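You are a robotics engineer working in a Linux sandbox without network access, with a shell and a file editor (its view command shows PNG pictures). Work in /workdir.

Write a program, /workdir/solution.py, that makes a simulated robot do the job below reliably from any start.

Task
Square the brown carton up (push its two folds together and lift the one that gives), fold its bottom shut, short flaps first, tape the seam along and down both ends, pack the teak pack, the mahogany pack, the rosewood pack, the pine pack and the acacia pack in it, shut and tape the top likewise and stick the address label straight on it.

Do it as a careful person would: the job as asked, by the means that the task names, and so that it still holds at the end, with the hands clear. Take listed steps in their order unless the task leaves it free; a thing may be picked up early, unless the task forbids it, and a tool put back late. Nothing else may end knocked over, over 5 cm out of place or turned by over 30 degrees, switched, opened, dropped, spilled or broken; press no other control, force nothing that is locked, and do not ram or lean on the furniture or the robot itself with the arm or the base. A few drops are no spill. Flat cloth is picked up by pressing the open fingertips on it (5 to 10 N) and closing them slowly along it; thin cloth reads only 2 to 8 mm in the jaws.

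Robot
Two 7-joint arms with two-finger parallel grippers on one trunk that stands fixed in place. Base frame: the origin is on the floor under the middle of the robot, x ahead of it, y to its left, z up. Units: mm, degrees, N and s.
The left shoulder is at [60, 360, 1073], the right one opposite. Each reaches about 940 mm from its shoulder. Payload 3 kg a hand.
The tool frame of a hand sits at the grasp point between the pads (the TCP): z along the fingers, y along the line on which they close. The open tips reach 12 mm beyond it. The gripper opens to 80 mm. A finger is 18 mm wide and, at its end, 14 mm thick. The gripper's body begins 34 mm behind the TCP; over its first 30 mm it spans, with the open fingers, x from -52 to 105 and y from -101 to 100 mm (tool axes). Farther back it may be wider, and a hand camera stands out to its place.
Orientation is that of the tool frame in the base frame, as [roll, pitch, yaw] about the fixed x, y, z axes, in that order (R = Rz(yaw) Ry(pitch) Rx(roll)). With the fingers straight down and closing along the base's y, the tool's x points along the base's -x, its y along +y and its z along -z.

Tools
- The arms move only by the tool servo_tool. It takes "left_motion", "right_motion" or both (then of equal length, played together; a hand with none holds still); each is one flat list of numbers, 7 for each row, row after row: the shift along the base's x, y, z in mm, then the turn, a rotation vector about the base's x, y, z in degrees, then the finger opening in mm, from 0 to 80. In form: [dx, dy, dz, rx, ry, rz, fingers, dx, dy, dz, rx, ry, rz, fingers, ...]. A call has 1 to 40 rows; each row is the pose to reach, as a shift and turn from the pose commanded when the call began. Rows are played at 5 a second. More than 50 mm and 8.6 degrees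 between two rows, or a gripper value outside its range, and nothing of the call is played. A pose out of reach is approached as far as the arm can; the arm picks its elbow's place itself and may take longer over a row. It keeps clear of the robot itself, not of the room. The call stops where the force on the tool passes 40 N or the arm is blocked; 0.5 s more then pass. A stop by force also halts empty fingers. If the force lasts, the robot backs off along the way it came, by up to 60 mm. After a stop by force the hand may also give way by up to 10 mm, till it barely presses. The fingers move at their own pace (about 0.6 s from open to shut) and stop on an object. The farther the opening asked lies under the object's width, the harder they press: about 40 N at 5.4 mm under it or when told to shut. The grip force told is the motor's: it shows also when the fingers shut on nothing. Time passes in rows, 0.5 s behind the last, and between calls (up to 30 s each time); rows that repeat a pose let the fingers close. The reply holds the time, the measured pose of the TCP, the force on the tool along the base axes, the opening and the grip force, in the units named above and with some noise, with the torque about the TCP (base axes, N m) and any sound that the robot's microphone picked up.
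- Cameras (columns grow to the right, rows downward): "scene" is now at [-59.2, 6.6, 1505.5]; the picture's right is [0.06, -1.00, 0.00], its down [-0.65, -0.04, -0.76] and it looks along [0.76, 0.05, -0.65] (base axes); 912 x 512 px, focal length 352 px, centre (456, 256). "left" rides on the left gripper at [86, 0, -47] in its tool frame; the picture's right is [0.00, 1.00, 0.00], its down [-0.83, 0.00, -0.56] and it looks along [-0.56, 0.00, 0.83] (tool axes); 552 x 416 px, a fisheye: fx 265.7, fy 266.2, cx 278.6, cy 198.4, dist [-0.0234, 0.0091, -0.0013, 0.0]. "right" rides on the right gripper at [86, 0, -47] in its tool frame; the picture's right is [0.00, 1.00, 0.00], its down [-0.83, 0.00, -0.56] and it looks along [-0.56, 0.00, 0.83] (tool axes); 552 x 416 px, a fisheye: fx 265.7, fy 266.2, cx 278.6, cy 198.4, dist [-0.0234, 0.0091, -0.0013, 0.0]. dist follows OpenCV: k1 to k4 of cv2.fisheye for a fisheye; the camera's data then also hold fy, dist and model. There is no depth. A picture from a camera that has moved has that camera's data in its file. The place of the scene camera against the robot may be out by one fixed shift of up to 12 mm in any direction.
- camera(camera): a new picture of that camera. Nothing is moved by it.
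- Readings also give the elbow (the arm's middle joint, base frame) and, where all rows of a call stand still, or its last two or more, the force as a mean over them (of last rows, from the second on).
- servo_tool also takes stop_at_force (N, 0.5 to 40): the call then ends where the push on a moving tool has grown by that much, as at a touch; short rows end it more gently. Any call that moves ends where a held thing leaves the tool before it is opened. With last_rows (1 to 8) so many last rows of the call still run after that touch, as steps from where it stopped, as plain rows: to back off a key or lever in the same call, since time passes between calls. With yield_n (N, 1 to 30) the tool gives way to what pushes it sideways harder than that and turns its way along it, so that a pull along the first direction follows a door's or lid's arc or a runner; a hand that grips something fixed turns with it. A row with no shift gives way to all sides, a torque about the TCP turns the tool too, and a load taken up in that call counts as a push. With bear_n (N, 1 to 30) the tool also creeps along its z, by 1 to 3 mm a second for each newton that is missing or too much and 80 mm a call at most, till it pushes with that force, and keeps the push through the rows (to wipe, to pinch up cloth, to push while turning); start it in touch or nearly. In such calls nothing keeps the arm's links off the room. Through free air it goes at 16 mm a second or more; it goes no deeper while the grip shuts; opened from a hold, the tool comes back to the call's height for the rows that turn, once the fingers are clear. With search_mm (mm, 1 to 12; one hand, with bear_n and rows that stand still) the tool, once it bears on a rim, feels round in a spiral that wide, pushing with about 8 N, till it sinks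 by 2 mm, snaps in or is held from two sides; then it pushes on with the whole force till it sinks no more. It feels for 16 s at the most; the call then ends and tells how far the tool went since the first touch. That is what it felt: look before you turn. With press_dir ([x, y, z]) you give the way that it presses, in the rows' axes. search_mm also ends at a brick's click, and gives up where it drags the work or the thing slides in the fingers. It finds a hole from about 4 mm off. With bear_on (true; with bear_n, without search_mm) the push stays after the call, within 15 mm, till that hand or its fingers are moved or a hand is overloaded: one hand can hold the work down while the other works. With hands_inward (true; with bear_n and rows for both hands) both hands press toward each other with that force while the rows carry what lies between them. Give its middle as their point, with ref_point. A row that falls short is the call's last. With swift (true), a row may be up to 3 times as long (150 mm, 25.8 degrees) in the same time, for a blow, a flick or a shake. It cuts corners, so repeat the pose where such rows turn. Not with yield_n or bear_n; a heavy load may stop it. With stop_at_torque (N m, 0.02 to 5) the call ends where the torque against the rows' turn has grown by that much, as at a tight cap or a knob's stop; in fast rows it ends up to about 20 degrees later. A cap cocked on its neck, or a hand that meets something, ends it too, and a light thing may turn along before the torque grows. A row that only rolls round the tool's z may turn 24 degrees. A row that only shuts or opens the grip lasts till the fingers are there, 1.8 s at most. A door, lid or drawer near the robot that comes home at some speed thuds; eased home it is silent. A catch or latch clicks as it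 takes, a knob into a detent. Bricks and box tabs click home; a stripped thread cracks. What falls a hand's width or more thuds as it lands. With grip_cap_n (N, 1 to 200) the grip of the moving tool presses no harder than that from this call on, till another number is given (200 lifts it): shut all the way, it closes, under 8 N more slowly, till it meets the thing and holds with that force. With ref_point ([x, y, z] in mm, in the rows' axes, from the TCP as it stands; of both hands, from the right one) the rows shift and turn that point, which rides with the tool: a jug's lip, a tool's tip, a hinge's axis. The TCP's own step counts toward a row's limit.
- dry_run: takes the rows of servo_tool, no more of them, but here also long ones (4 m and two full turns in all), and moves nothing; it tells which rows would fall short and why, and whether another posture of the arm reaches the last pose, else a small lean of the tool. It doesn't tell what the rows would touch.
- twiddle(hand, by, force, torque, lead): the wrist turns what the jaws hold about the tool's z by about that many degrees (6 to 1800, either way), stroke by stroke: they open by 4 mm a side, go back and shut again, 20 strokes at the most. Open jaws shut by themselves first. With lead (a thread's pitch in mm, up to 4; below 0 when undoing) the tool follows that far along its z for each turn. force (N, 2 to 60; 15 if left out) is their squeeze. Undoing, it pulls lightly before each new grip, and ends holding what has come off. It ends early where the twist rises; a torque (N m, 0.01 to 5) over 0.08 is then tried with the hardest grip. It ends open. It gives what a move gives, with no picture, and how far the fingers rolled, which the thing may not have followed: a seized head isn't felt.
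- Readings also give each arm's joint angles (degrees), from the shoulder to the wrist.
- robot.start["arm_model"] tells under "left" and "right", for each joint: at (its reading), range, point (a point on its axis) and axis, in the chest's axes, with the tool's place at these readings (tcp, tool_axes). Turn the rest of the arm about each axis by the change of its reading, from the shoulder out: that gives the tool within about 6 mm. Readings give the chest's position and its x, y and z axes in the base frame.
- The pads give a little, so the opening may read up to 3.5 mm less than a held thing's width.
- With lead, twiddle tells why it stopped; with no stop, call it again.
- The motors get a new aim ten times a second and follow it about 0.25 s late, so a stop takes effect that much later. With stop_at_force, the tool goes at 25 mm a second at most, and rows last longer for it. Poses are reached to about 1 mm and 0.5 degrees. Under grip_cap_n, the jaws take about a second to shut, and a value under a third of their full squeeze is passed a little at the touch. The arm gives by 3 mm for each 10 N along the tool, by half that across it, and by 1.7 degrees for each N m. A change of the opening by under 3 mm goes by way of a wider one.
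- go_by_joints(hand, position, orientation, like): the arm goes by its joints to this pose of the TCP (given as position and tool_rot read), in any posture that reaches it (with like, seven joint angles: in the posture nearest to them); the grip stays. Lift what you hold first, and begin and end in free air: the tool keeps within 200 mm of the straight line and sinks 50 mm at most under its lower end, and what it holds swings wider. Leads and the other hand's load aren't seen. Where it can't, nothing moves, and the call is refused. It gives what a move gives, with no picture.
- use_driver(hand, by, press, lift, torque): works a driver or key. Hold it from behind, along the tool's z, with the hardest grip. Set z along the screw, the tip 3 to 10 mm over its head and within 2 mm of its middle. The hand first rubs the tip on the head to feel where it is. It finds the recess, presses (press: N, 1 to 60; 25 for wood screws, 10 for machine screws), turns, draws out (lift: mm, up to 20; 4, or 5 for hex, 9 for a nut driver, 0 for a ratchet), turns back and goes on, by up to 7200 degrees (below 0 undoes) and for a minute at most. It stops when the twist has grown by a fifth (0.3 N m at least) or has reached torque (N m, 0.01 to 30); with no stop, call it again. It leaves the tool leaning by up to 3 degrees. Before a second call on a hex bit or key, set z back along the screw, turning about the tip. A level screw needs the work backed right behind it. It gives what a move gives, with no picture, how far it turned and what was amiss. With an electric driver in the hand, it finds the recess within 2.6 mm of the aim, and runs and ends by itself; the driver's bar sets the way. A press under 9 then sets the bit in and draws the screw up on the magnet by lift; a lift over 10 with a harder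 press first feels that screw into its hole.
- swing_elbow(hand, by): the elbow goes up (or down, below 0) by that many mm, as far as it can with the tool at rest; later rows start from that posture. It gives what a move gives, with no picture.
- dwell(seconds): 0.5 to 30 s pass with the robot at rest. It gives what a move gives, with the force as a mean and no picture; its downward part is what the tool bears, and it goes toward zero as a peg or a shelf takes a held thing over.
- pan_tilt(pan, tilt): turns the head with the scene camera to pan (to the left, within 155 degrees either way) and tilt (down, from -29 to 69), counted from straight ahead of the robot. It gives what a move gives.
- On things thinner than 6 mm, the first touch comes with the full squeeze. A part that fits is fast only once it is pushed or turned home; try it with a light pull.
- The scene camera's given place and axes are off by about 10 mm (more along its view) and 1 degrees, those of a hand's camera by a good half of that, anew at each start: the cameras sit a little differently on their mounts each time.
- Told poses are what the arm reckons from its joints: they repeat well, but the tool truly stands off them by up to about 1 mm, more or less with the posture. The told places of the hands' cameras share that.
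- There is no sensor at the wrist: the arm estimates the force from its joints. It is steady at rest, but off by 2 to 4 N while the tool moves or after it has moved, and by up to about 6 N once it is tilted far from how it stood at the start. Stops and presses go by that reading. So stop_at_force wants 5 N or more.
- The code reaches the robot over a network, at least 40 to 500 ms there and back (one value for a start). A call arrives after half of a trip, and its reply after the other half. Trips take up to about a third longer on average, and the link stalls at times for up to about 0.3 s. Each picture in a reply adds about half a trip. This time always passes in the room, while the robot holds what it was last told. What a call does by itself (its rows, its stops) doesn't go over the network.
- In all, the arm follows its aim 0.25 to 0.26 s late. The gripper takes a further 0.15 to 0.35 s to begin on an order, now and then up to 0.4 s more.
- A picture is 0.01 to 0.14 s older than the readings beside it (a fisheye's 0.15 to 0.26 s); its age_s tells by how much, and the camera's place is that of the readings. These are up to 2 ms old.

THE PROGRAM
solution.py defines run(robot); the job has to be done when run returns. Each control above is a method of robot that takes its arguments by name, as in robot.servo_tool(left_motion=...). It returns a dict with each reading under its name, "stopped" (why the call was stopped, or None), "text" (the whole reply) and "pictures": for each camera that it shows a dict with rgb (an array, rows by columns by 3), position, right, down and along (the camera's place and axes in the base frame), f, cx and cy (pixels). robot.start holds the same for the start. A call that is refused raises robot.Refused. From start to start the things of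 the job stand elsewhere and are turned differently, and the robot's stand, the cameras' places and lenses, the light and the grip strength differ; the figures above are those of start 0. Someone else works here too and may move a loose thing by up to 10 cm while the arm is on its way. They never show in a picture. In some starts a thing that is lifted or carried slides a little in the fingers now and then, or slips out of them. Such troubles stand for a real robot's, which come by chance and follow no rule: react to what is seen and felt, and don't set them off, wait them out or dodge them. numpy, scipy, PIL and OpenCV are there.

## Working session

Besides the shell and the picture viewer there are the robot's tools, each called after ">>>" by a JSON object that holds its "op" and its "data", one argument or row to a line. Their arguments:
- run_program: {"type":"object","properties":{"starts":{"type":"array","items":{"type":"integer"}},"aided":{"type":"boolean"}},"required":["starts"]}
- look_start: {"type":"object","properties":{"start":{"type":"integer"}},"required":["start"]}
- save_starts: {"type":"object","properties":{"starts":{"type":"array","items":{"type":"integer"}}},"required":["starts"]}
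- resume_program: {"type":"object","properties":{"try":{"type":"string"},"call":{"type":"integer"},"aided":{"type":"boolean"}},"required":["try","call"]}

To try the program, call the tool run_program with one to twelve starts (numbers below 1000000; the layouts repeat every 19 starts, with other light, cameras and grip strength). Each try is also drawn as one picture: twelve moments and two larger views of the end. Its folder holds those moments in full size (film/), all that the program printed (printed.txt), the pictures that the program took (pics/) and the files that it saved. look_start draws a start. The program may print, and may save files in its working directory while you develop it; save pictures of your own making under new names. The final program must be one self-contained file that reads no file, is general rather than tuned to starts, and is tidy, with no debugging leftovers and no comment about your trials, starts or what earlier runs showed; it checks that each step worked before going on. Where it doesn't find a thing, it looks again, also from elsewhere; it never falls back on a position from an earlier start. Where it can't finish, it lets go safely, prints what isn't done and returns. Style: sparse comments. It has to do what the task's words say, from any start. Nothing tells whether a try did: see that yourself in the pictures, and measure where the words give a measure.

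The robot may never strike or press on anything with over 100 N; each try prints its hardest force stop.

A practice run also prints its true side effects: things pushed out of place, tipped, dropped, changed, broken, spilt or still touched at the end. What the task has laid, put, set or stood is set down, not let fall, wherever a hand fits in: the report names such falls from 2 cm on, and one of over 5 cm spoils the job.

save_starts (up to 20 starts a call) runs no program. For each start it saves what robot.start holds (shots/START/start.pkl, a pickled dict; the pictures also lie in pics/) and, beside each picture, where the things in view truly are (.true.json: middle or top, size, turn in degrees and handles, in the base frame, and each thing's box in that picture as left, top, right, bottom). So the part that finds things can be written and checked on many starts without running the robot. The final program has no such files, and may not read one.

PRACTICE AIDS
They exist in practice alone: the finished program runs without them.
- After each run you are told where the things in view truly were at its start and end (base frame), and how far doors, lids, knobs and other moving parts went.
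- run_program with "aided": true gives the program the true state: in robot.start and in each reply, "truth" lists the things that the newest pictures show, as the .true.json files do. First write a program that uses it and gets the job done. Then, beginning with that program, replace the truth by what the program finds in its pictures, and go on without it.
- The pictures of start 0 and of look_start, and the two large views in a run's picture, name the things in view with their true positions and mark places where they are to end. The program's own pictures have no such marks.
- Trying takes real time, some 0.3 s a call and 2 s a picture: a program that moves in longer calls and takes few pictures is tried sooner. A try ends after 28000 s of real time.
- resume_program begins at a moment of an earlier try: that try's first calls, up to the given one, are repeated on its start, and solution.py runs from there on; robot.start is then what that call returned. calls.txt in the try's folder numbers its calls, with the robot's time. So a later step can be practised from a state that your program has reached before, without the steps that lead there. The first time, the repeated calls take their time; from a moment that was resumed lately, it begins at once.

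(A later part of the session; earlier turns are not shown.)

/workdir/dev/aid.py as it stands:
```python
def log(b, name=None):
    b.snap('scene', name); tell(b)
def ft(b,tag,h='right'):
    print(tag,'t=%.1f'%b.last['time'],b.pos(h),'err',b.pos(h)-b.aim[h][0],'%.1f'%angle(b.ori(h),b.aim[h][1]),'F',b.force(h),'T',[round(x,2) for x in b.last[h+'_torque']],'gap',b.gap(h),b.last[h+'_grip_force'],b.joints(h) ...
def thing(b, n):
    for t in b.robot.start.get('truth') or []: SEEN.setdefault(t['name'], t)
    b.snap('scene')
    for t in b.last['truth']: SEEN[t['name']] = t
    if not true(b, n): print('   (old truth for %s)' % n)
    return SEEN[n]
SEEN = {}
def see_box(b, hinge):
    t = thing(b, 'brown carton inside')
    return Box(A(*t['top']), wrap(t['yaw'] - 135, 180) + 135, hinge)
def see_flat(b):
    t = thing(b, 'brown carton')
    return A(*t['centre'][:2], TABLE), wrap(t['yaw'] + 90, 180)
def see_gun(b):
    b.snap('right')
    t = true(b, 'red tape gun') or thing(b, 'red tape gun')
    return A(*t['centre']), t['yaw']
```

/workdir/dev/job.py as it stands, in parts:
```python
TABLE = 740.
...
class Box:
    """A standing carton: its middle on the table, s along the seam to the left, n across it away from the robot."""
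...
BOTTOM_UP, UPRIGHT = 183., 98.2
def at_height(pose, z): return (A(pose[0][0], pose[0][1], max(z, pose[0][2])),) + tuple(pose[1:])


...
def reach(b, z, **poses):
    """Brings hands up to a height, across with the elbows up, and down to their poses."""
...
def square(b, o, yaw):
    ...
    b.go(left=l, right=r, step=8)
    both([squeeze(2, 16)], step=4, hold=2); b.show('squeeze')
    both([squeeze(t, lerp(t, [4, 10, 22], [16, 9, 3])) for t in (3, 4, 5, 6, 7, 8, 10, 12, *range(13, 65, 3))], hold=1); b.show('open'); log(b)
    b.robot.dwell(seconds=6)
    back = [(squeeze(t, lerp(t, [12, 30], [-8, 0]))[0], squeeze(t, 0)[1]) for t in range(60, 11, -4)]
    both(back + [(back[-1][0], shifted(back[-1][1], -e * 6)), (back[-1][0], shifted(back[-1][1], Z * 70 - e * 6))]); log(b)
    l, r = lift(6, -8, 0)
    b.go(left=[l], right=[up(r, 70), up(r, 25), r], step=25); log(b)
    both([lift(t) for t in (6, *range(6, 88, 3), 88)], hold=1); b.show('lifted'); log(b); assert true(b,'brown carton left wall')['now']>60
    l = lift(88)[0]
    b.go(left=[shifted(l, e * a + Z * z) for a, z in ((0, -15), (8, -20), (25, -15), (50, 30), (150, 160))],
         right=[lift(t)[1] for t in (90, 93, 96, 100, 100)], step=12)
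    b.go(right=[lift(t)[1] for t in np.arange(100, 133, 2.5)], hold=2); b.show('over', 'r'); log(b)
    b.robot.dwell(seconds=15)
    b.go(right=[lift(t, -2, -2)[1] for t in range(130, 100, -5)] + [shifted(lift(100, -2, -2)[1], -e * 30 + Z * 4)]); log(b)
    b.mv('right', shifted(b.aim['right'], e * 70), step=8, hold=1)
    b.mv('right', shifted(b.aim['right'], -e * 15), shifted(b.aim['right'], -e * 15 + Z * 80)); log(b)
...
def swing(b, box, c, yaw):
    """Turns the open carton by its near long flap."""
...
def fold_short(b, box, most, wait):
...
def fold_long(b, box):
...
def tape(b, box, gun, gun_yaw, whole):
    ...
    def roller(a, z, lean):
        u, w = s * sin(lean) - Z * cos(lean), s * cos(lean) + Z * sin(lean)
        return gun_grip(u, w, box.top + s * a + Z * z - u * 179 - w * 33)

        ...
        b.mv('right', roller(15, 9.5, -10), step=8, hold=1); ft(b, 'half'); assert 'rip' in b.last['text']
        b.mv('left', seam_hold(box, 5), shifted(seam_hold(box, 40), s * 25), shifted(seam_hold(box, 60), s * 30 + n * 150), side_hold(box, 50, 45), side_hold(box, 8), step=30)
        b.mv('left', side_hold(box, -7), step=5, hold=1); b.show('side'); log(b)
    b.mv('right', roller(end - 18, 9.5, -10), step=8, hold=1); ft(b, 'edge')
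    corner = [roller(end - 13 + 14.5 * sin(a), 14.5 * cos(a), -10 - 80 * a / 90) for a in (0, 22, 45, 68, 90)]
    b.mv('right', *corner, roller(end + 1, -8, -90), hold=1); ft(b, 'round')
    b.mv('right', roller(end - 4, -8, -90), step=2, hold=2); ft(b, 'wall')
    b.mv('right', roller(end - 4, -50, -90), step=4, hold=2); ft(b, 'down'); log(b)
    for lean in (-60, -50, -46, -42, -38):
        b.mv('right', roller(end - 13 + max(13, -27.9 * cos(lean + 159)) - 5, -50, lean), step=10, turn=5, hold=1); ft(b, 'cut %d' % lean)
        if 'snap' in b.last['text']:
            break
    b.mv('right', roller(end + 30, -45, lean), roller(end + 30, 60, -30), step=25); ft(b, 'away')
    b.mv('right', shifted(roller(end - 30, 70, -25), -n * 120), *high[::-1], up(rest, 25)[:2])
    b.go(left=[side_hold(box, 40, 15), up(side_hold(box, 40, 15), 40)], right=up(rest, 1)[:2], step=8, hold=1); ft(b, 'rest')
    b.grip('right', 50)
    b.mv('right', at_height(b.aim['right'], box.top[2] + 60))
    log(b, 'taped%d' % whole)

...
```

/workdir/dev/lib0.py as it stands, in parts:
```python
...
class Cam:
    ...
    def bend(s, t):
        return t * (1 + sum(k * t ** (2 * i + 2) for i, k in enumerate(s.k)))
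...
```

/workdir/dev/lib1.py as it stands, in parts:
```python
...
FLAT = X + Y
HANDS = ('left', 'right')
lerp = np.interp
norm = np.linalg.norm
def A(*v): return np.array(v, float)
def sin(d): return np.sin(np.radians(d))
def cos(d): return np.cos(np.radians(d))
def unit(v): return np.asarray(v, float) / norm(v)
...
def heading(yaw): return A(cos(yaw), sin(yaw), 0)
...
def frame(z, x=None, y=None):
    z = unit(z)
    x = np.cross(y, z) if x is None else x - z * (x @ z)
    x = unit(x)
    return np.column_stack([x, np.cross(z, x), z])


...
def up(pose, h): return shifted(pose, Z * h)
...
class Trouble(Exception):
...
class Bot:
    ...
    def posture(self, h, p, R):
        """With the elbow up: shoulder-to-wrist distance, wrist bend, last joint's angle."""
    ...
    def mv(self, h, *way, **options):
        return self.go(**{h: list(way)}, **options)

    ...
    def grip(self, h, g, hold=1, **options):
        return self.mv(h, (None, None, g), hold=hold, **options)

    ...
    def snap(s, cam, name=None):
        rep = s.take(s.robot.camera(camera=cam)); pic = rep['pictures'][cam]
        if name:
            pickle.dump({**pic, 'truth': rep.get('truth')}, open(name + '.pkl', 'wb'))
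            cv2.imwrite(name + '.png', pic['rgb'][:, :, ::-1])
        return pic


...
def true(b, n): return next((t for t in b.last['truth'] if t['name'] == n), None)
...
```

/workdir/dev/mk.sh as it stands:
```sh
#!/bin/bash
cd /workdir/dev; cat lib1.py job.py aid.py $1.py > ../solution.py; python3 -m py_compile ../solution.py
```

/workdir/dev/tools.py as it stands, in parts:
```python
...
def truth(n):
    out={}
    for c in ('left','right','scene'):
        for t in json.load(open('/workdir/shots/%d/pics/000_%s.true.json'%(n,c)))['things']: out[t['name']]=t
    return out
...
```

View /workdir/pics/m.png

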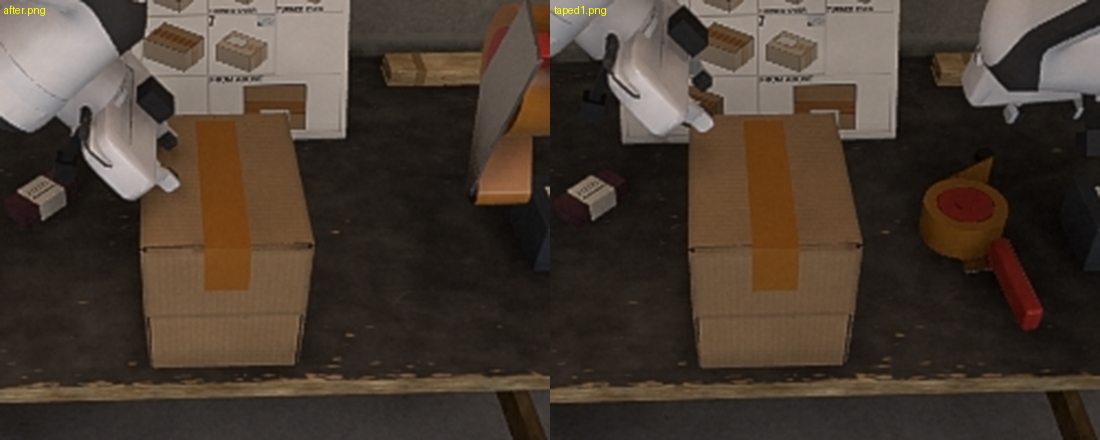

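```bash
cd /workdir/dev
python3 - <<'EOF'
s=open('job.py').read()
a=s.index("    for lean in (-60, -50"); z=s.index("        if 'snap' in b.last")
s=s[:a]+"""    b.mv('right', roller(end + 3, -54, -60), roller(end + 1, -54, -48))
    for depth, lean in ((3, -42), (7, -40), (11, -38)):
        b.mv('right', roller(end - depth, -54, lean), step=4, turn=3, hold=1); ft(b, 'cut %d' % lean)
"""+s[z:]
open('job.py','w').write(s)
from tools import *
for n in range(19):
    T=truth(n); o=T.get('brown carton',{'centre':[722,{3:105,4:45,18:130}.get(n,100),0]})['centre']
    out=[]
    for k in ('teak','mahogany','rosewood','pine','acacia'):
        t=T.get(k+' pack')
        if not t: out.append('-'); continue
        p=np.array(t['centre'][:2]); d=p-[60,360]; r=np.linalg.norm(d); d2=p-[60,-360]
        rel=(t['yaw']-np.degrees(np.arctan2(d[1],d[0]))+90)%180-90
        out.append('%d,%+4d r%d%s a%+3d'%(p[0],p[1]-o[1],r,'*' if r>795 else ' ',rel)+(' R%d'%np.linalg.norm(d2) if np.linalg.norm(d2)<r else ''))
    print('%2d oy%4d'%(n,o[1]),' | '.join(out))
print(T['teak pack'])
EOF
```

```text
 0 oy  95 670,+380 r620  a+41 | 655,+238 r595  a+60 | 792,+235 r732  a-25 | 915,+161 r861* a+49 | 804,+371 r751  a-30
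 1 oy 211 600,+346 r574  a+59 | 616,+229 r561  a +4 | 752,+228 r696  a+45 | 943,+259 r889* a-13 | 826,+380 r800* a+32
 2 oy 126 594,+195 r535  a +9 | 711,+199 r651  a-80 | 800,+257 r740  a-79 | 903,+273 r843* a+77 | 626,+328 r573  a+75
 3 oy 105 639,+247 r579  a -5 | 659,+371 r610  a-18 | 923, +86 r879* a+66 | 894,+327 r837* a+80 | 755,+279 r695  a-88
 4 oy  45 635,+390 r579  a+41 | 619,+211 r568  a+69 | 776,+177 r729  a+15 | 868,+300 r808* a+71 | 741,+341 r681  a+88
 5 oy  65 605,+215 r550  a-77 | 594,+334 r535  a+33 | 734,+200 r680  a+23 | 894,+287 r834* a+53 | 697,+348 r639  a-78
 6 oy  15 581,+284 r524  a-87 | 701,+286 r643  a-19 | 857,+176 r814* a-30 | 723,+430 r668  a +5 | 824,+313 r764  a+17
 7 oy 198 601,+194 r541  a-15 | 785,+248 r730  a+69 | 922,+378 r888* a+76 | 898,+233 r841* a-23 | 760,+376 r731  a -9
 8 oy  90 782,+409 r735  a -9 | 911,+208 r853* a -5 | 922, +62 r886* a+75 | 615,+365 r563  a+71 | 727,+263 r667  a-33
 9 oy  78 672,+367 r617  a+22 | 612,+233 r554  a-62 | 846,+122 r802* a-87 | 939,+317 r879* a+64 | 776,+302 r716  a+71
10 oy  54 621,+204 r570  a+67 | 859,+179 r809* a-53 | 889,+315 r829* a-49 | 882,-100 r916* a+84 R879 | 605,+373 r549  a+67
11 oy -96 910,+265 r871* a+40 | 682,+375 r627  a+36 | 745,+227 r722  a -7 | 914, -27 r981* a-66 R886 | 879,+394 r821* a-23
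12 oy  92 598,+260 r538  a+39 | 794,+186 r738  a+77 | 913,+241 r853* a +5 | 878,+406 r829* a-57 | 626,+441 r591  a+67
13 oy 215 592,+266 r545  a+32 | 929,+210 r871* a+89 | 718,+205 r660  a-63 | 942, +97 r883* a-83 | 678,+387 r663  a+33
14 oy  -6 602,+226 r559  a+86 | 740,+262 r687  a+75 | 925,+177 r885* a+84 | 873,+303 r815* a-76 | 746,+442 r690  a-70
15 oy 157 632,+430 r615  a-64 | 608,+226 r548  a-41 | 722,+264 r664  a+72 | 825,+223 r765  a+69 | 893, +84 r841* a-45
16 oy  31 574,+205 r528  a-49 | 697,+361 r637  a-82 | 833,+342 r773  a+82 | 895, +36 r884* a+85 | 685,+202 r637  a+83
17 oy  15 595,+241 r545  a -1 | 921,+200 r873* a -3 | 780,+178 r739  a-71 | 834,+338 r774  a+69 | 650,+397 r592  a+32
18 oy 130 602,+261 r542  a+64 | 682,+222 r622  a+86 | 773,+206 r713  a-78 | 910, +48 r869* a-82 | 877,+221 r817* a+13
{'name': 'teak pack', 'centre': [602.0, 391.0, 754.0], 'size': [96.0, 46.0, 28.0], 'yaw': -112.0, 'tilt': 0, 'foot_top_z': [740.0, 768.0], 'box': [280, 253, 319, 276]}
```

```bash
cd /workdir/dev
cat >> job.py <<'EOF'


WOODS = ('teak', 'mahogany', 'rosewood', 'pine', 'acacia')
PACK = A(96, 46, 28)
FLOOR = 3.5
NEAR = 785.


def span(b, h, p): return norm((p - b.shoulder[h])[:2])


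def draw_in(b, h, at, to):
    """Slides a far pack nearer under the fingertips."""
    out = unit((at - b.shoulder[h]) * FLAT)
    tilt = lerp(span(b, h, at), [790, 830, 860, 885], [8, 18, 30, 42])
    R = frame(-Z * cos(tilt) + out * sin(tilt), x=out)

    def tip(p, z): return A(p[0], p[1], TABLE + PACK[2] + z) - R @ A(-9, 0, 12), R, 6

    reach(b, 960, **{h: tip(at - out * 90, 90)})
    b.mv(h, tip(at - out * 20, 25), tip(at, 6))
    b.mv(h, tip(at, -4), step=4, hold=1); ft(b, 'press', h)
    b.mv(h, tip(to, -4), step=10, hold=1); ft(b, 'drawn', h); log(b)
    b.mv(h, tip(to, 10), tip(to - out * 20, 120), step=25)


def grasp_pack(b, h, at, yaw):
    poses = [(A(at[0], at[1], TABLE + 18), frame(-Z, x=heading(yaw + k)), 66) for k in (0, 180)]
    P = min(poses, key=lambda p: abs(b.posture(h, *p[:2])[2] + 20))
    reach(b, 960, **{h: up(P, 40)})
    b.mv(h, P, step=15, hold=1)
    b.grip(h, 0, hold=3); ft(b, 'pack', h)
    b.mv(h, up(P, 50)[:2], step=12)


def stow(b, h, box, slot):
    """The first two packs go to the carton's ends, the others on a stack between them: that leaves the short flaps room to bend."""
    k = (1, -1, 0, 0, 0)[slot]

    def inside(a, z, tilt=0, g=None):
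        return box.c + box.n * 26.5 + box.s * k * a + Z * z, frame(-Z * cos(tilt) + box.s * k * sin(tilt), x=-box.n), g

    tilt = 12 * abs(k)
    low = FLOOR + (22.4 if k else 18 + PACK[2] * (slot - 2)) - .5
    reach(b, 975, **{h: inside(0, 200)})
    b.mv(h, inside(0, 155))
    if b.mv(h, inside(0, 120), step=5, stop_at_force=8): ft(b, 'caught', h); raise Trouble('caught')
    b.mv(h, inside(0, max(70, low + 10)), inside(24, low + 10, tilt), step=20); ft(b, 'in', h)
    b.mv(h, inside(24, low, tilt), step=4, hold=1); ft(b, 'down', h); log(b, 'down%d' % slot)
    b.grip(h, 60)
    if k:
        b.mv(h, inside(24, 56, tilt), inside(0, 56), inside(-15, 56, 0, 0), step=20, hold=2)
        b.mv(h, inside(-15, 23), step=12, hold=1); ft(b, 'beside', h)
        b.mv(h, inside(17, 23), step=8)
        b.mv(h, *[inside(17, 23, 0, g) for g in (20, 40, 60, 72, 80)], hold=2); ft(b, 'pushed', h)
        b.mv(h, inside(0, 26, 0, 60))
    b.mv(h, inside(0, 235), step=30); log(b, 'out%d' % slot)


def pack(b, box, slot):
    name = WOODS[slot]
    for attempt in range(5):
        at, yaw = see_pack(b, name); print(name, at, yaw)
        h = min(HANDS, key=lambda h: span(b, h, at))
        if span(b, h, at) > NEAR + 5:
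            draw_in(b, h, at, at - unit((at - b.shoulder[h]) * FLAT) * (span(b, h, at) - NEAR + 10))
            continue
        try:
            grasp_pack(b, h, at, yaw)
            return stow(b, h, box, slot)
        except Slip:
            b.grip(h, 66)
            b.mv(h, at_height(b.aim[h], 975))
EOF
cat >> aid.py <<'EOF'
def see_pack(b, name):
    b.snap('left'); t = true(b, name + ' pack') or thing(b, name + ' pack')
    return A(*t['centre']), t['yaw']
EOF
cat > f3.py <<'EOF'
def run(robot):
    b=Bot(robot); box=Box(A(676,-50,0),90,UPRIGHT)
    for k in range(5):
        pack(b,box,k)
        b.snap('left','in%d'%k); print([(t['name'][:4],t['centre'],t['yaw'],t['tilt']) for t in b.last['truth'] if 'pack' in t['name'] and t['centre'][1]<100])
    place=A(675,-50,TABLE)
    fold_short(b, box, 140, 20)
    swing(b, box, place, 0)
    box=Box(place,180,UPRIGHT)
    fold_long(b, box)
EOF
./mk.sh f3
```

```text
(no output)
```

>>> {"op": "resume_program", "data": {
  "try": "043_start6",
  "call": 218,
  "aided": true
}}

```text
start 6: the program crashed; ended at 419 s after 17 calls; force stops 0; side effects: teak pack is still touched; sample carton front top is still touched; picture: runs/046_start6/film.png
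truly, at the start (base frame, mm): brown carton middle [730.0, 15.0, 742.0], turned -90.0 degrees; teak pack middle [581.0, 299.0, 754.0], turned 86.0 degrees; brown carton inside top [685.0, 15.0, 828.0], turned -90.0 degrees; mahogany pack middle [701.0, 301.0, 754.0], turned -25.0 degrees; rosewood pack middle [857.0, 191.0, 754.0], turned 138.0 degrees; pine pack middle [723.0, 445.0, 754.0], turned -167.0 degrees; acacia pack middle [824.0, 328.0, 754.0], turned 15.0 degrees; address label middle [725.0, -515.0, 815.0], turned -90.0 degrees; brown carton back bottom flap middle [636.0, -155.0, 752.0], turned to 0.0 degrees (shut 90.0, open 0.0); brown carton right bottom flap middle [640.0, -190.0, 745.0], turned to -0.0 degrees (shut 90.0, open 0.0); brown carton back wall middle [730.0, -155.0, 752.0], turned to 178.0 degrees (shut 90.0, open 0.0); brown carton front bottom flap middle [636.0, 15.0, 742.0], turned to 0.0 degrees (shut 90.0, open 0.0); brown carton left bottom flap middle [640.0, 50.0, 749.0], turned to 0.0 degrees (shut 90.0, open 0.0); brown carton back top flap middle [824.0, -155.0, 752.0], turned to 0.0 degrees (shut 90.0, open 0.0); brown carton left wall middle [730.0, 50.0, 749.0], turned to 2.0 degrees (shut 90.0, open 0.0); red tape gun middle [744.0, -363.0, 769.0], turned 5.0 degrees
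truly, at the end (base frame, mm): brown carton middle [591.0, -50.0, 792.0], turned 89.0 degrees; teak pack middle [712.0, -27.0, 781.0], turned -179.0 degrees; mahogany pack middle [701.0, 301.0, 754.0], turned -25.0 degrees; rosewood pack middle [857.0, 191.0, 754.0], turned 138.0 degrees; pine pack middle [723.0, 445.0, 754.0], turned -167.0 degrees; acacia pack middle [824.0, 328.0, 754.0], turned 15.0 degrees; address label middle [725.0, -515.0, 815.0], turned -90.0 degrees; brown carton back bottom flap middle [721.0, -51.0, 742.0], turned to 90.1 degrees (shut 90.0, open 0.0); brown carton back wall middle [764.0, -51.0, 792.0], turned to 90.6 degrees (shut 90.0, open 0.0); brown carton right wall middle [679.0, 71.0, 792.0], turned to 89.4 degrees (shut 90.0, open 0.0); brown carton left bottom flap middle [676.0, -130.0, 745.0], turned to 89.8 degrees (shut 90.0, open 0.0); brown carton back top flap middle [764.0, -51.0, 886.0], turned to 0.3 degrees (shut 90.0, open 0.0); brown carton right top flap middle [679.0, 71.0, 882.0], turned to -0.0 degrees (shut 90.0, open 0.0); brown carton left wall middle [676.0, -173.0, 792.0], turned to 89.4 degrees (shut 90.0, open 0.0); brown carton front top flap middle [593.0, -51.0, 886.0], turned to 3.4 degrees (shut 90.0, open 0.0); brown carton left top flap middle [676.0, -173.0, 882.0], turned to -0.0 degrees (shut 90.0, open 0.0)
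truly, parts that move: brown carton back bottom flap turns from 90 (shut) to 0 (open) degrees: 0 at the start, 0 to 90.3 on the way, 90.1 at the end; brown carton right bottom flap turns from 90 (shut) to 0 (open) degrees: -0 at the start, -0 to 90.5 on the way, 89.8 at the end; brown carton back wall turns from 90 (shut) to 0 (open) degrees: 178 at the start, 90.5 to 178 on the way, 90.6 at the end; brown carton front bottom flap turns from 90 (shut) to 0 (open) degrees: 0 at the start, 0 to 90.3 on the way, 90.1 at the end; brown carton left bottom flap turns from 90 (shut) to 0 (open) degrees: 0 at the start, 0 to 89.8 on the way, 89.8 at the end; brown carton back top flap turns from 90 (shut) to 0 (open) degrees: 0 at the start, 0 to 0.3 on the way, 0.3 at the end; brown carton left wall turns from 90 (shut) to 0 (open) degrees: 2 at the start, 2 to 89.4 on the way, 89.4 at the end; brown carton right wall turns from 90 (shut) to 0 (open) degrees: 89.4 at the start, 89.4 to 89.5 on the way, 89.4 at the end
teak [581. 299. 754.] 86.0
pack t=404.1 [581.7 299.  757.8] err [ 0.7  0.  -0.2] 0.1 F [-0.3 -0.8 -0.3] T [0.11, -0.17, 0.26] gap 45.8 20.8 [ 14  31  -6 130   9  19 -94] []
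in t=417.8 [707.1 -27.1 784.5] err [ 4.6 -1.1  9.1] 1.0 F [-0.3 -0.5 -0.7] T [-0.19, -0.11, 0.19] gap 45.8 21.4 [ 41  65 -14  59   3  63  33] []
  STOP stopped in row 4 (left hand): the arm was blocked (forearm on something outside); the commanded pose is now the measured one []
Traceback (most recent call last):
  File "solution.py", line 571, in run
    pack(b,box,k)
    ~~~~^^^^^^^^^
  File "solution.py", line 540, in pack
    return stow(b, h, box, slot)
  File "solution.py", line 519, in stow
    b.mv(h, inside(24, low, tilt), step=4, hold=1); ft(b, 'down', h); log(b, 'down%d' % slot)
    ~~~~^^^^^^^^^^^^^^^^^^^^^^^^^^^^^^^^^^^^^^^^^^
  File "solution.py", line 139, in mv
    return self.go(**{h: list(way)}, **options)
           ~~~~~~~^^^^^^^^^^^^^^^^^^^^^^^^^^^^^
  File "solution.py", line 116, in go
    return self.play({h: r + r[-1:] * hold for h, r in rows.items()}, **options)
           ~~~~~~~~~^^^^^^^^^^^^^^^^^^^^^^^^^^^^^^^^^^^^^^^^^^^^^^^^^^^^^^^^^^^^
  File "solution.py", line 135, in play
    raise Trouble(why)
<run_path>.Trouble: stopped in row 4 (left hand): the arm was blocked (forearm on something outside); the commanded pose is now the measured one
```

```bash
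cd /workdir; ls dev; wc -l dev/*.py
```

```text
aid.py
box.py
c1.py
cmp.py
e1.py
e10.py
e11.py
e12.py
e13.py
e14.py
e15.py
e16.py
e17.py
e18.py
e19.py
e2.py
e20.py
e21.py
e22.py
e23.py
e3.py
e4.py
e5.py
e6.py
e7.py
e8.py
e9.py
f1.py
f2.py
f3.py
g1.py
gun.py
job.py
kin.py
last.sh
last2.sh
lib0.py
lib1.py
mk.sh
mock.py
mont.py
pp.sh
scan.py
sim.py
sq.py
study.py
t1.py
t2.py
tools.py
   24 dev/aid.py
   33 dev/box.py
   12 dev/c1.py
   12 dev/cmp.py
   12 dev/e1.py
   15 dev/e10.py
   11 dev/e11.py
    8 dev/e12.py
   17 dev/e13.py
   20 dev/e14.py
   14 dev/e15.py
   10 dev/e16.py
   13 dev/e17.py
   15 dev/e18.py
   18 dev/e19.py
   10 dev/e2.py
   18 dev/e20.py
   14 dev/e21.py
   16 dev/e22.py
   22 dev/e23.py
   14 dev/e3.py
   29 dev/e4.py
   31 dev/e5.py
    7 dev/e6.py
   12 dev/e7.py
   12 dev/e8.py
   14 dev/e9.py
   13 dev/f1.py
   12 dev/f2.py
   10 dev/f3.py
   20 dev/g1.py
   17 dev/gun.py
  358 dev/job.py
   27 dev/kin.py
  132 dev/lib0.py
  185 dev/lib1.py
   60 dev/mock.py
   17 dev/mont.py
   14 dev/scan.py
   35 dev/sim.py
   52 dev/sq.py
   26 dev/study.py
   21 dev/t1.py
   33 dev/t2.py
   35 dev/tools.py
 1500 total
```

```bash
cd /workdir/dev; cat lib1.py; cat aid.py
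```

```text
import pickle
import cv2
import numpy as np
from scipy.spatial.transform import Rotation as Rot
np.set_printoptions(precision=1, suppress=True, linewidth=200)
X, Y, Z = np.eye(3)
FLAT = X + Y
HANDS = ('left', 'right')
lerp = np.interp
norm = np.linalg.norm


def A(*v): return np.array(v, float)
def sin(d): return np.sin(np.radians(d))
def cos(d): return np.cos(np.radians(d))
def unit(v): return np.asarray(v, float) / norm(v)
def rot(axis, deg): return Rot.from_rotvec(unit(axis) * np.radians(deg)).as_matrix()
def angle(Ra, Rb): return np.degrees(Rot.from_matrix(Rb @ Ra.T).magnitude())
def heading(yaw): return A(cos(yaw), sin(yaw), 0)
def bearing(v): return np.degrees(np.arctan2(v[1], v[0]))
def wrap(a, period=360): return (a + period / 2) % period - period / 2


def frame(z, x=None, y=None):
    z = unit(z)
    x = np.cross(y, z) if x is None else x - z * (x @ z)
    x = unit(x)
    return np.column_stack([x, np.cross(z, x), z])


DOWN = frame(-Z, x=-X)


def shifted(pose, d): return (pose[0] + d,) + tuple(pose[1:])
def up(pose, h): return shifted(pose, Z * h)
def turned(pose, c, Q, d=0): return (c + d + Q @ (pose[0] - c), Q @ pose[1], pose[2])


def swing_twist(R):
    k = np.cross(-Z, R[:, 2])
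    swing = k / (norm(k) + 1e-12) * np.arccos(np.clip(-R[2, 2], -1, 1))
    T = DOWN.T @ Rot.from_rotvec(-swing).as_matrix() @ R
    return swing, np.degrees(np.arctan2(T[1, 0], T[0, 0]))


class Trouble(Exception):
    pass


class Slip(Trouble):
    pass


class Bot:
    def __init__(self, robot):
        self.robot = robot
        self.last = dict(robot.start)
        self.aim, self.shoulder = {}, {}
        axes = np.array(self.last['chest axes'], float)
        for h in HANDS:
            self.shoulder[h] = self.last['chest position'] + A(*self.last['arm_model'][h]['point'][0]) @ axes
            self.aim[h] = (self.pos(h), self.ori(h), 0. if self.last[h + '_grip_force'] > 8 else min(80., max(0., self.gap(h))))

    def pos(self, h): return A(*self.last[h + '_position'])
    def ori(self, h): return Rot.from_euler('xyz', self.last[h + '_tool_rot'], degrees=True).as_matrix()
    def force(self, h): return A(*self.last[h + '_contact_force'])
    def gap(self, h): return self.last[h + '_finger_gap']
    def joints(self, h): return A(*self.last[h + '_joint angles'])
    def sync(self, h): self.aim[h] = (self.pos(h), self.ori(h), self.aim[h][2])

    def take(self, reply):
        self.last.update(reply)
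        return reply

    def posture(self, h, p, R):
        """With the elbow up: shoulder-to-wrist distance, wrist bend, last joint's angle."""
        z, S = R[:, 2], self.shoulder[h]
        fore = unit(p - S - 100 * Z)
        for _ in range(3):
            side = unit(fore - z * (fore @ z))
            to = p - 207 * z - 88 * side - S
            d = unit(to)
            a = np.degrees(np.arccos(np.clip((norm(to) ** 2 + 393 ** 2 - 327 ** 2) / (786 * norm(to)), -1, 1))) - 12
            fore = d * cos(a) - unit(Z - d * d[2]) * sin(a)
        roll = np.degrees(np.arctan2(side @ R[:, 1], -side @ R[:, 0])) * (1 if h == 'right' else -1)
        return norm(to), np.degrees(np.arccos(fore @ z)), wrap(roll + 45) - 45

    def between(self, h, a, b):
        """Poses from a to b as a function of 0..1, the wrist rolling the way its range allows; and the turn's size."""
        size = angle(a[1], b[1])
        if size < 40:
            v = Rot.from_matrix(b[1] @ a[1].T).as_rotvec()
            return lambda t: (a[0] + (b[0] - a[0]) * t, Rot.from_rotvec(v * t).as_matrix() @ a[1], b[2]), size
        (sa, ta), (sb, tb) = swing_twist(a[1]), swing_twist(b[1])
        roll = (self.posture(h, *b[:2])[2] - self.posture(h, *a[:2])[2]) * (1 if h == 'right' else -1)
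        dt = roll + wrap(tb - ta - roll)

        def at(t):
            R = Rot.from_rotvec(sa + (sb - sa) * t).as_matrix() @ DOWN @ rot(Z, ta + dt * t)
            return a[0] + (b[0] - a[0]) * t, R, b[2]
        return at, 12 * max(angle(at(i / 12)[1], at((i + 1) / 12)[1]) for i in range(12))

    def go(self, left=None, right=None, step=45., turn=8.2, hold=0, **options):
        ways = {h: w if isinstance(w, list) else [w] for h, w in zip(HANDS, (left, right)) if w is not None}
        now = {h: self.aim[h] for h in ways}
        rows = {h: [] for h in ways}
        for k in range(max(map(len, ways.values()))):
            legs, n = {}, 1
            for h, w in ways.items():
                to = tuple(c if v is None else v for v, c in zip(tuple(w[min(k, len(w) - 1)]) + (None, None), now[h]))
                legs[h], size = self.between(h, now[h], to)
                n = max(n, int(np.ceil(max(norm(to[0] - now[h][0]) / step, size / turn) - 1e-6)))
                now[h] = to
            for h in ways:
                rows[h] += [legs[h]((i + 1) / n) for i in range(n)]
        return self.play({h: r + r[-1:] * hold for h, r in rows.items()}, **options)

    def play(self, rows, **options):
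        for i in range(0, len(next(iter(rows.values()))), 40):
            motion = {}
            for h, r in rows.items():
                p0, R0, _ = self.aim[h]
                motion[h + '_motion'] = [float(v) for p, R, g in r[i:i + 40] for v in
                                         (*(p - p0), *Rot.from_matrix(R @ R0.T).as_rotvec(degrees=True), g)]
            reply = self.take(self.robot.servo_tool(**motion, **options))
            self.aim.update({h: r[i:i + 40][-1] for h, r in rows.items()})
            why = reply['stopped'] or ('short' if 'as far as the arm can' in reply['text'] else None)
            if why:
                print('  STOP', why, [l[:260] for l in reply['text'].split('\n') if 'as far as the arm can' in l])
                for h in rows:
                    self.sync(h)
                if 'left the tool' in why:
                    raise Slip(why)
                if 'stop_at_force' not in options:
                    raise Trouble(why)
                return why

    def mv(self, h, *way, **options):
        return self.go(**{h: list(way)}, **options)

    def elbows_up(self, *hands):
        for h in hands:
            try:
                self.take(self.robot.swing_elbow(hand=h, by=300))
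            except self.robot.Refused as e:
                print('   swing refused', e)

    def grip(self, h, g, hold=1, **options):
        return self.mv(h, (None, None, g), hold=hold, **options)

    def show(s, tag='', hands='lr'):
        print(tag, 't=%.1f' % s.last['time'])
        for h in HANDS:
            if h[0] in hands: print('   ', h[0], s.pos(h), 'err', s.pos(h) - s.aim[h][0], '%.1f' % angle(s.ori(h), s.aim[h][1]), 'F', s.force(h), 'gap', s.gap(h), s.last[h + '_grip_force'], s.joints(h).round().astype(int), A(*s.posture(h, s.pos(h), s.ori(h))).round())
        t = [l for l in s.last['text'].split('\n') if 'sound' in l or 'hear' in l]
        if t: print('    ', t)

    def snap(s, cam, name=None):
        rep = s.take(s.robot.camera(camera=cam)); pic = rep['pictures'][cam]
        if name:
            pickle.dump({**pic, 'truth': rep.get('truth')}, open(name + '.pkl', 'wb'))
            cv2.imwrite(name + '.png', pic['rgb'][:, :, ::-1])
        return pic


def view(eye, at, below=Z, g=80):
    along = unit(at - eye); right = unit(np.cross(below, along)); down = np.cross(along, right)
    R = np.column_stack([right, down, along]) @ np.array([[0, 1, 0], [-.8269, 0, -.5623], [-.5623, 0, .8269]])
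    return eye - R @ A(86, 0, -47), R, g


def tell(b,brief=1):
    out = []
    for t in b.last.get('truth') or []:
        n = t['name'].replace('brown carton', 'C')
        if 'now' in t:
            if 'flap' in n and abs(t['now']) < .5 or n in ('C back wall', 'C right wall'): continue
            out.append('%s %.0f' % (n[2:].replace(' flap', '').replace('bottom', 'B').replace('top', 'T'), t['now']))
        elif n == 'C': out.append('C %s yaw %s tilt %s' % (t['centre'], t['yaw'], t['tilt']))
        elif n == 'C inside': out.append('in %s %s' % (t['top'], t['yaw']))
    print('    T:', '; '.join(sorted(out)))
def true(b, n): return next((t for t in b.last['truth'] if t['name'] == n), None)
def full(b):
    for t in b.last['truth']:
        if 'carton' in t['name']: print('     ',t['name'][13:],*[v for k,v in t.items() if k in('centre','pivot','axis','now','yaw','tilt','top')])
def log(b, name=None):
    b.snap('scene', name); tell(b)
def ft(b,tag,h='right'):
    print(tag,'t=%.1f'%b.last['time'],b.pos(h),'err',b.pos(h)-b.aim[h][0],'%.1f'%angle(b.ori(h),b.aim[h][1]),'F',b.force(h),'T',[round(x,2) for x in b.last[h+'_torque']],'gap',b.gap(h),b.last[h+'_grip_force'],b.joints(h).round().astype(int),[l for l in b.last['text'].split('\n') if 'heard' in l])
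def thing(b, n):
    for t in b.robot.start.get('truth') or []: SEEN.setdefault(t['name'], t)
    b.snap('scene')
    for t in b.last['truth']: SEEN[t['name']] = t
    if not true(b, n): print('   (old truth for %s)' % n)
    return SEEN[n]
SEEN = {}
def see_box(b, hinge):
    t = thing(b, 'brown carton inside')
    return Box(A(*t['top']), wrap(t['yaw'] - 135, 180) + 135, hinge)
def see_flat(b):
    t = thing(b, 'brown carton')
    return A(*t['centre'][:2], TABLE), wrap(t['yaw'] + 90, 180)
def see_gun(b):
    b.snap('right')
    t = true(b, 'red tape gun') or thing(b, 'red tape gun')
    return A(*t['centre']), t['yaw']
def see_pack(b, name):
    b.snap('left'); t = true(b, name + ' pack') or thing(b, name + ' pack')
    return A(*t['centre']), t['yaw']
```

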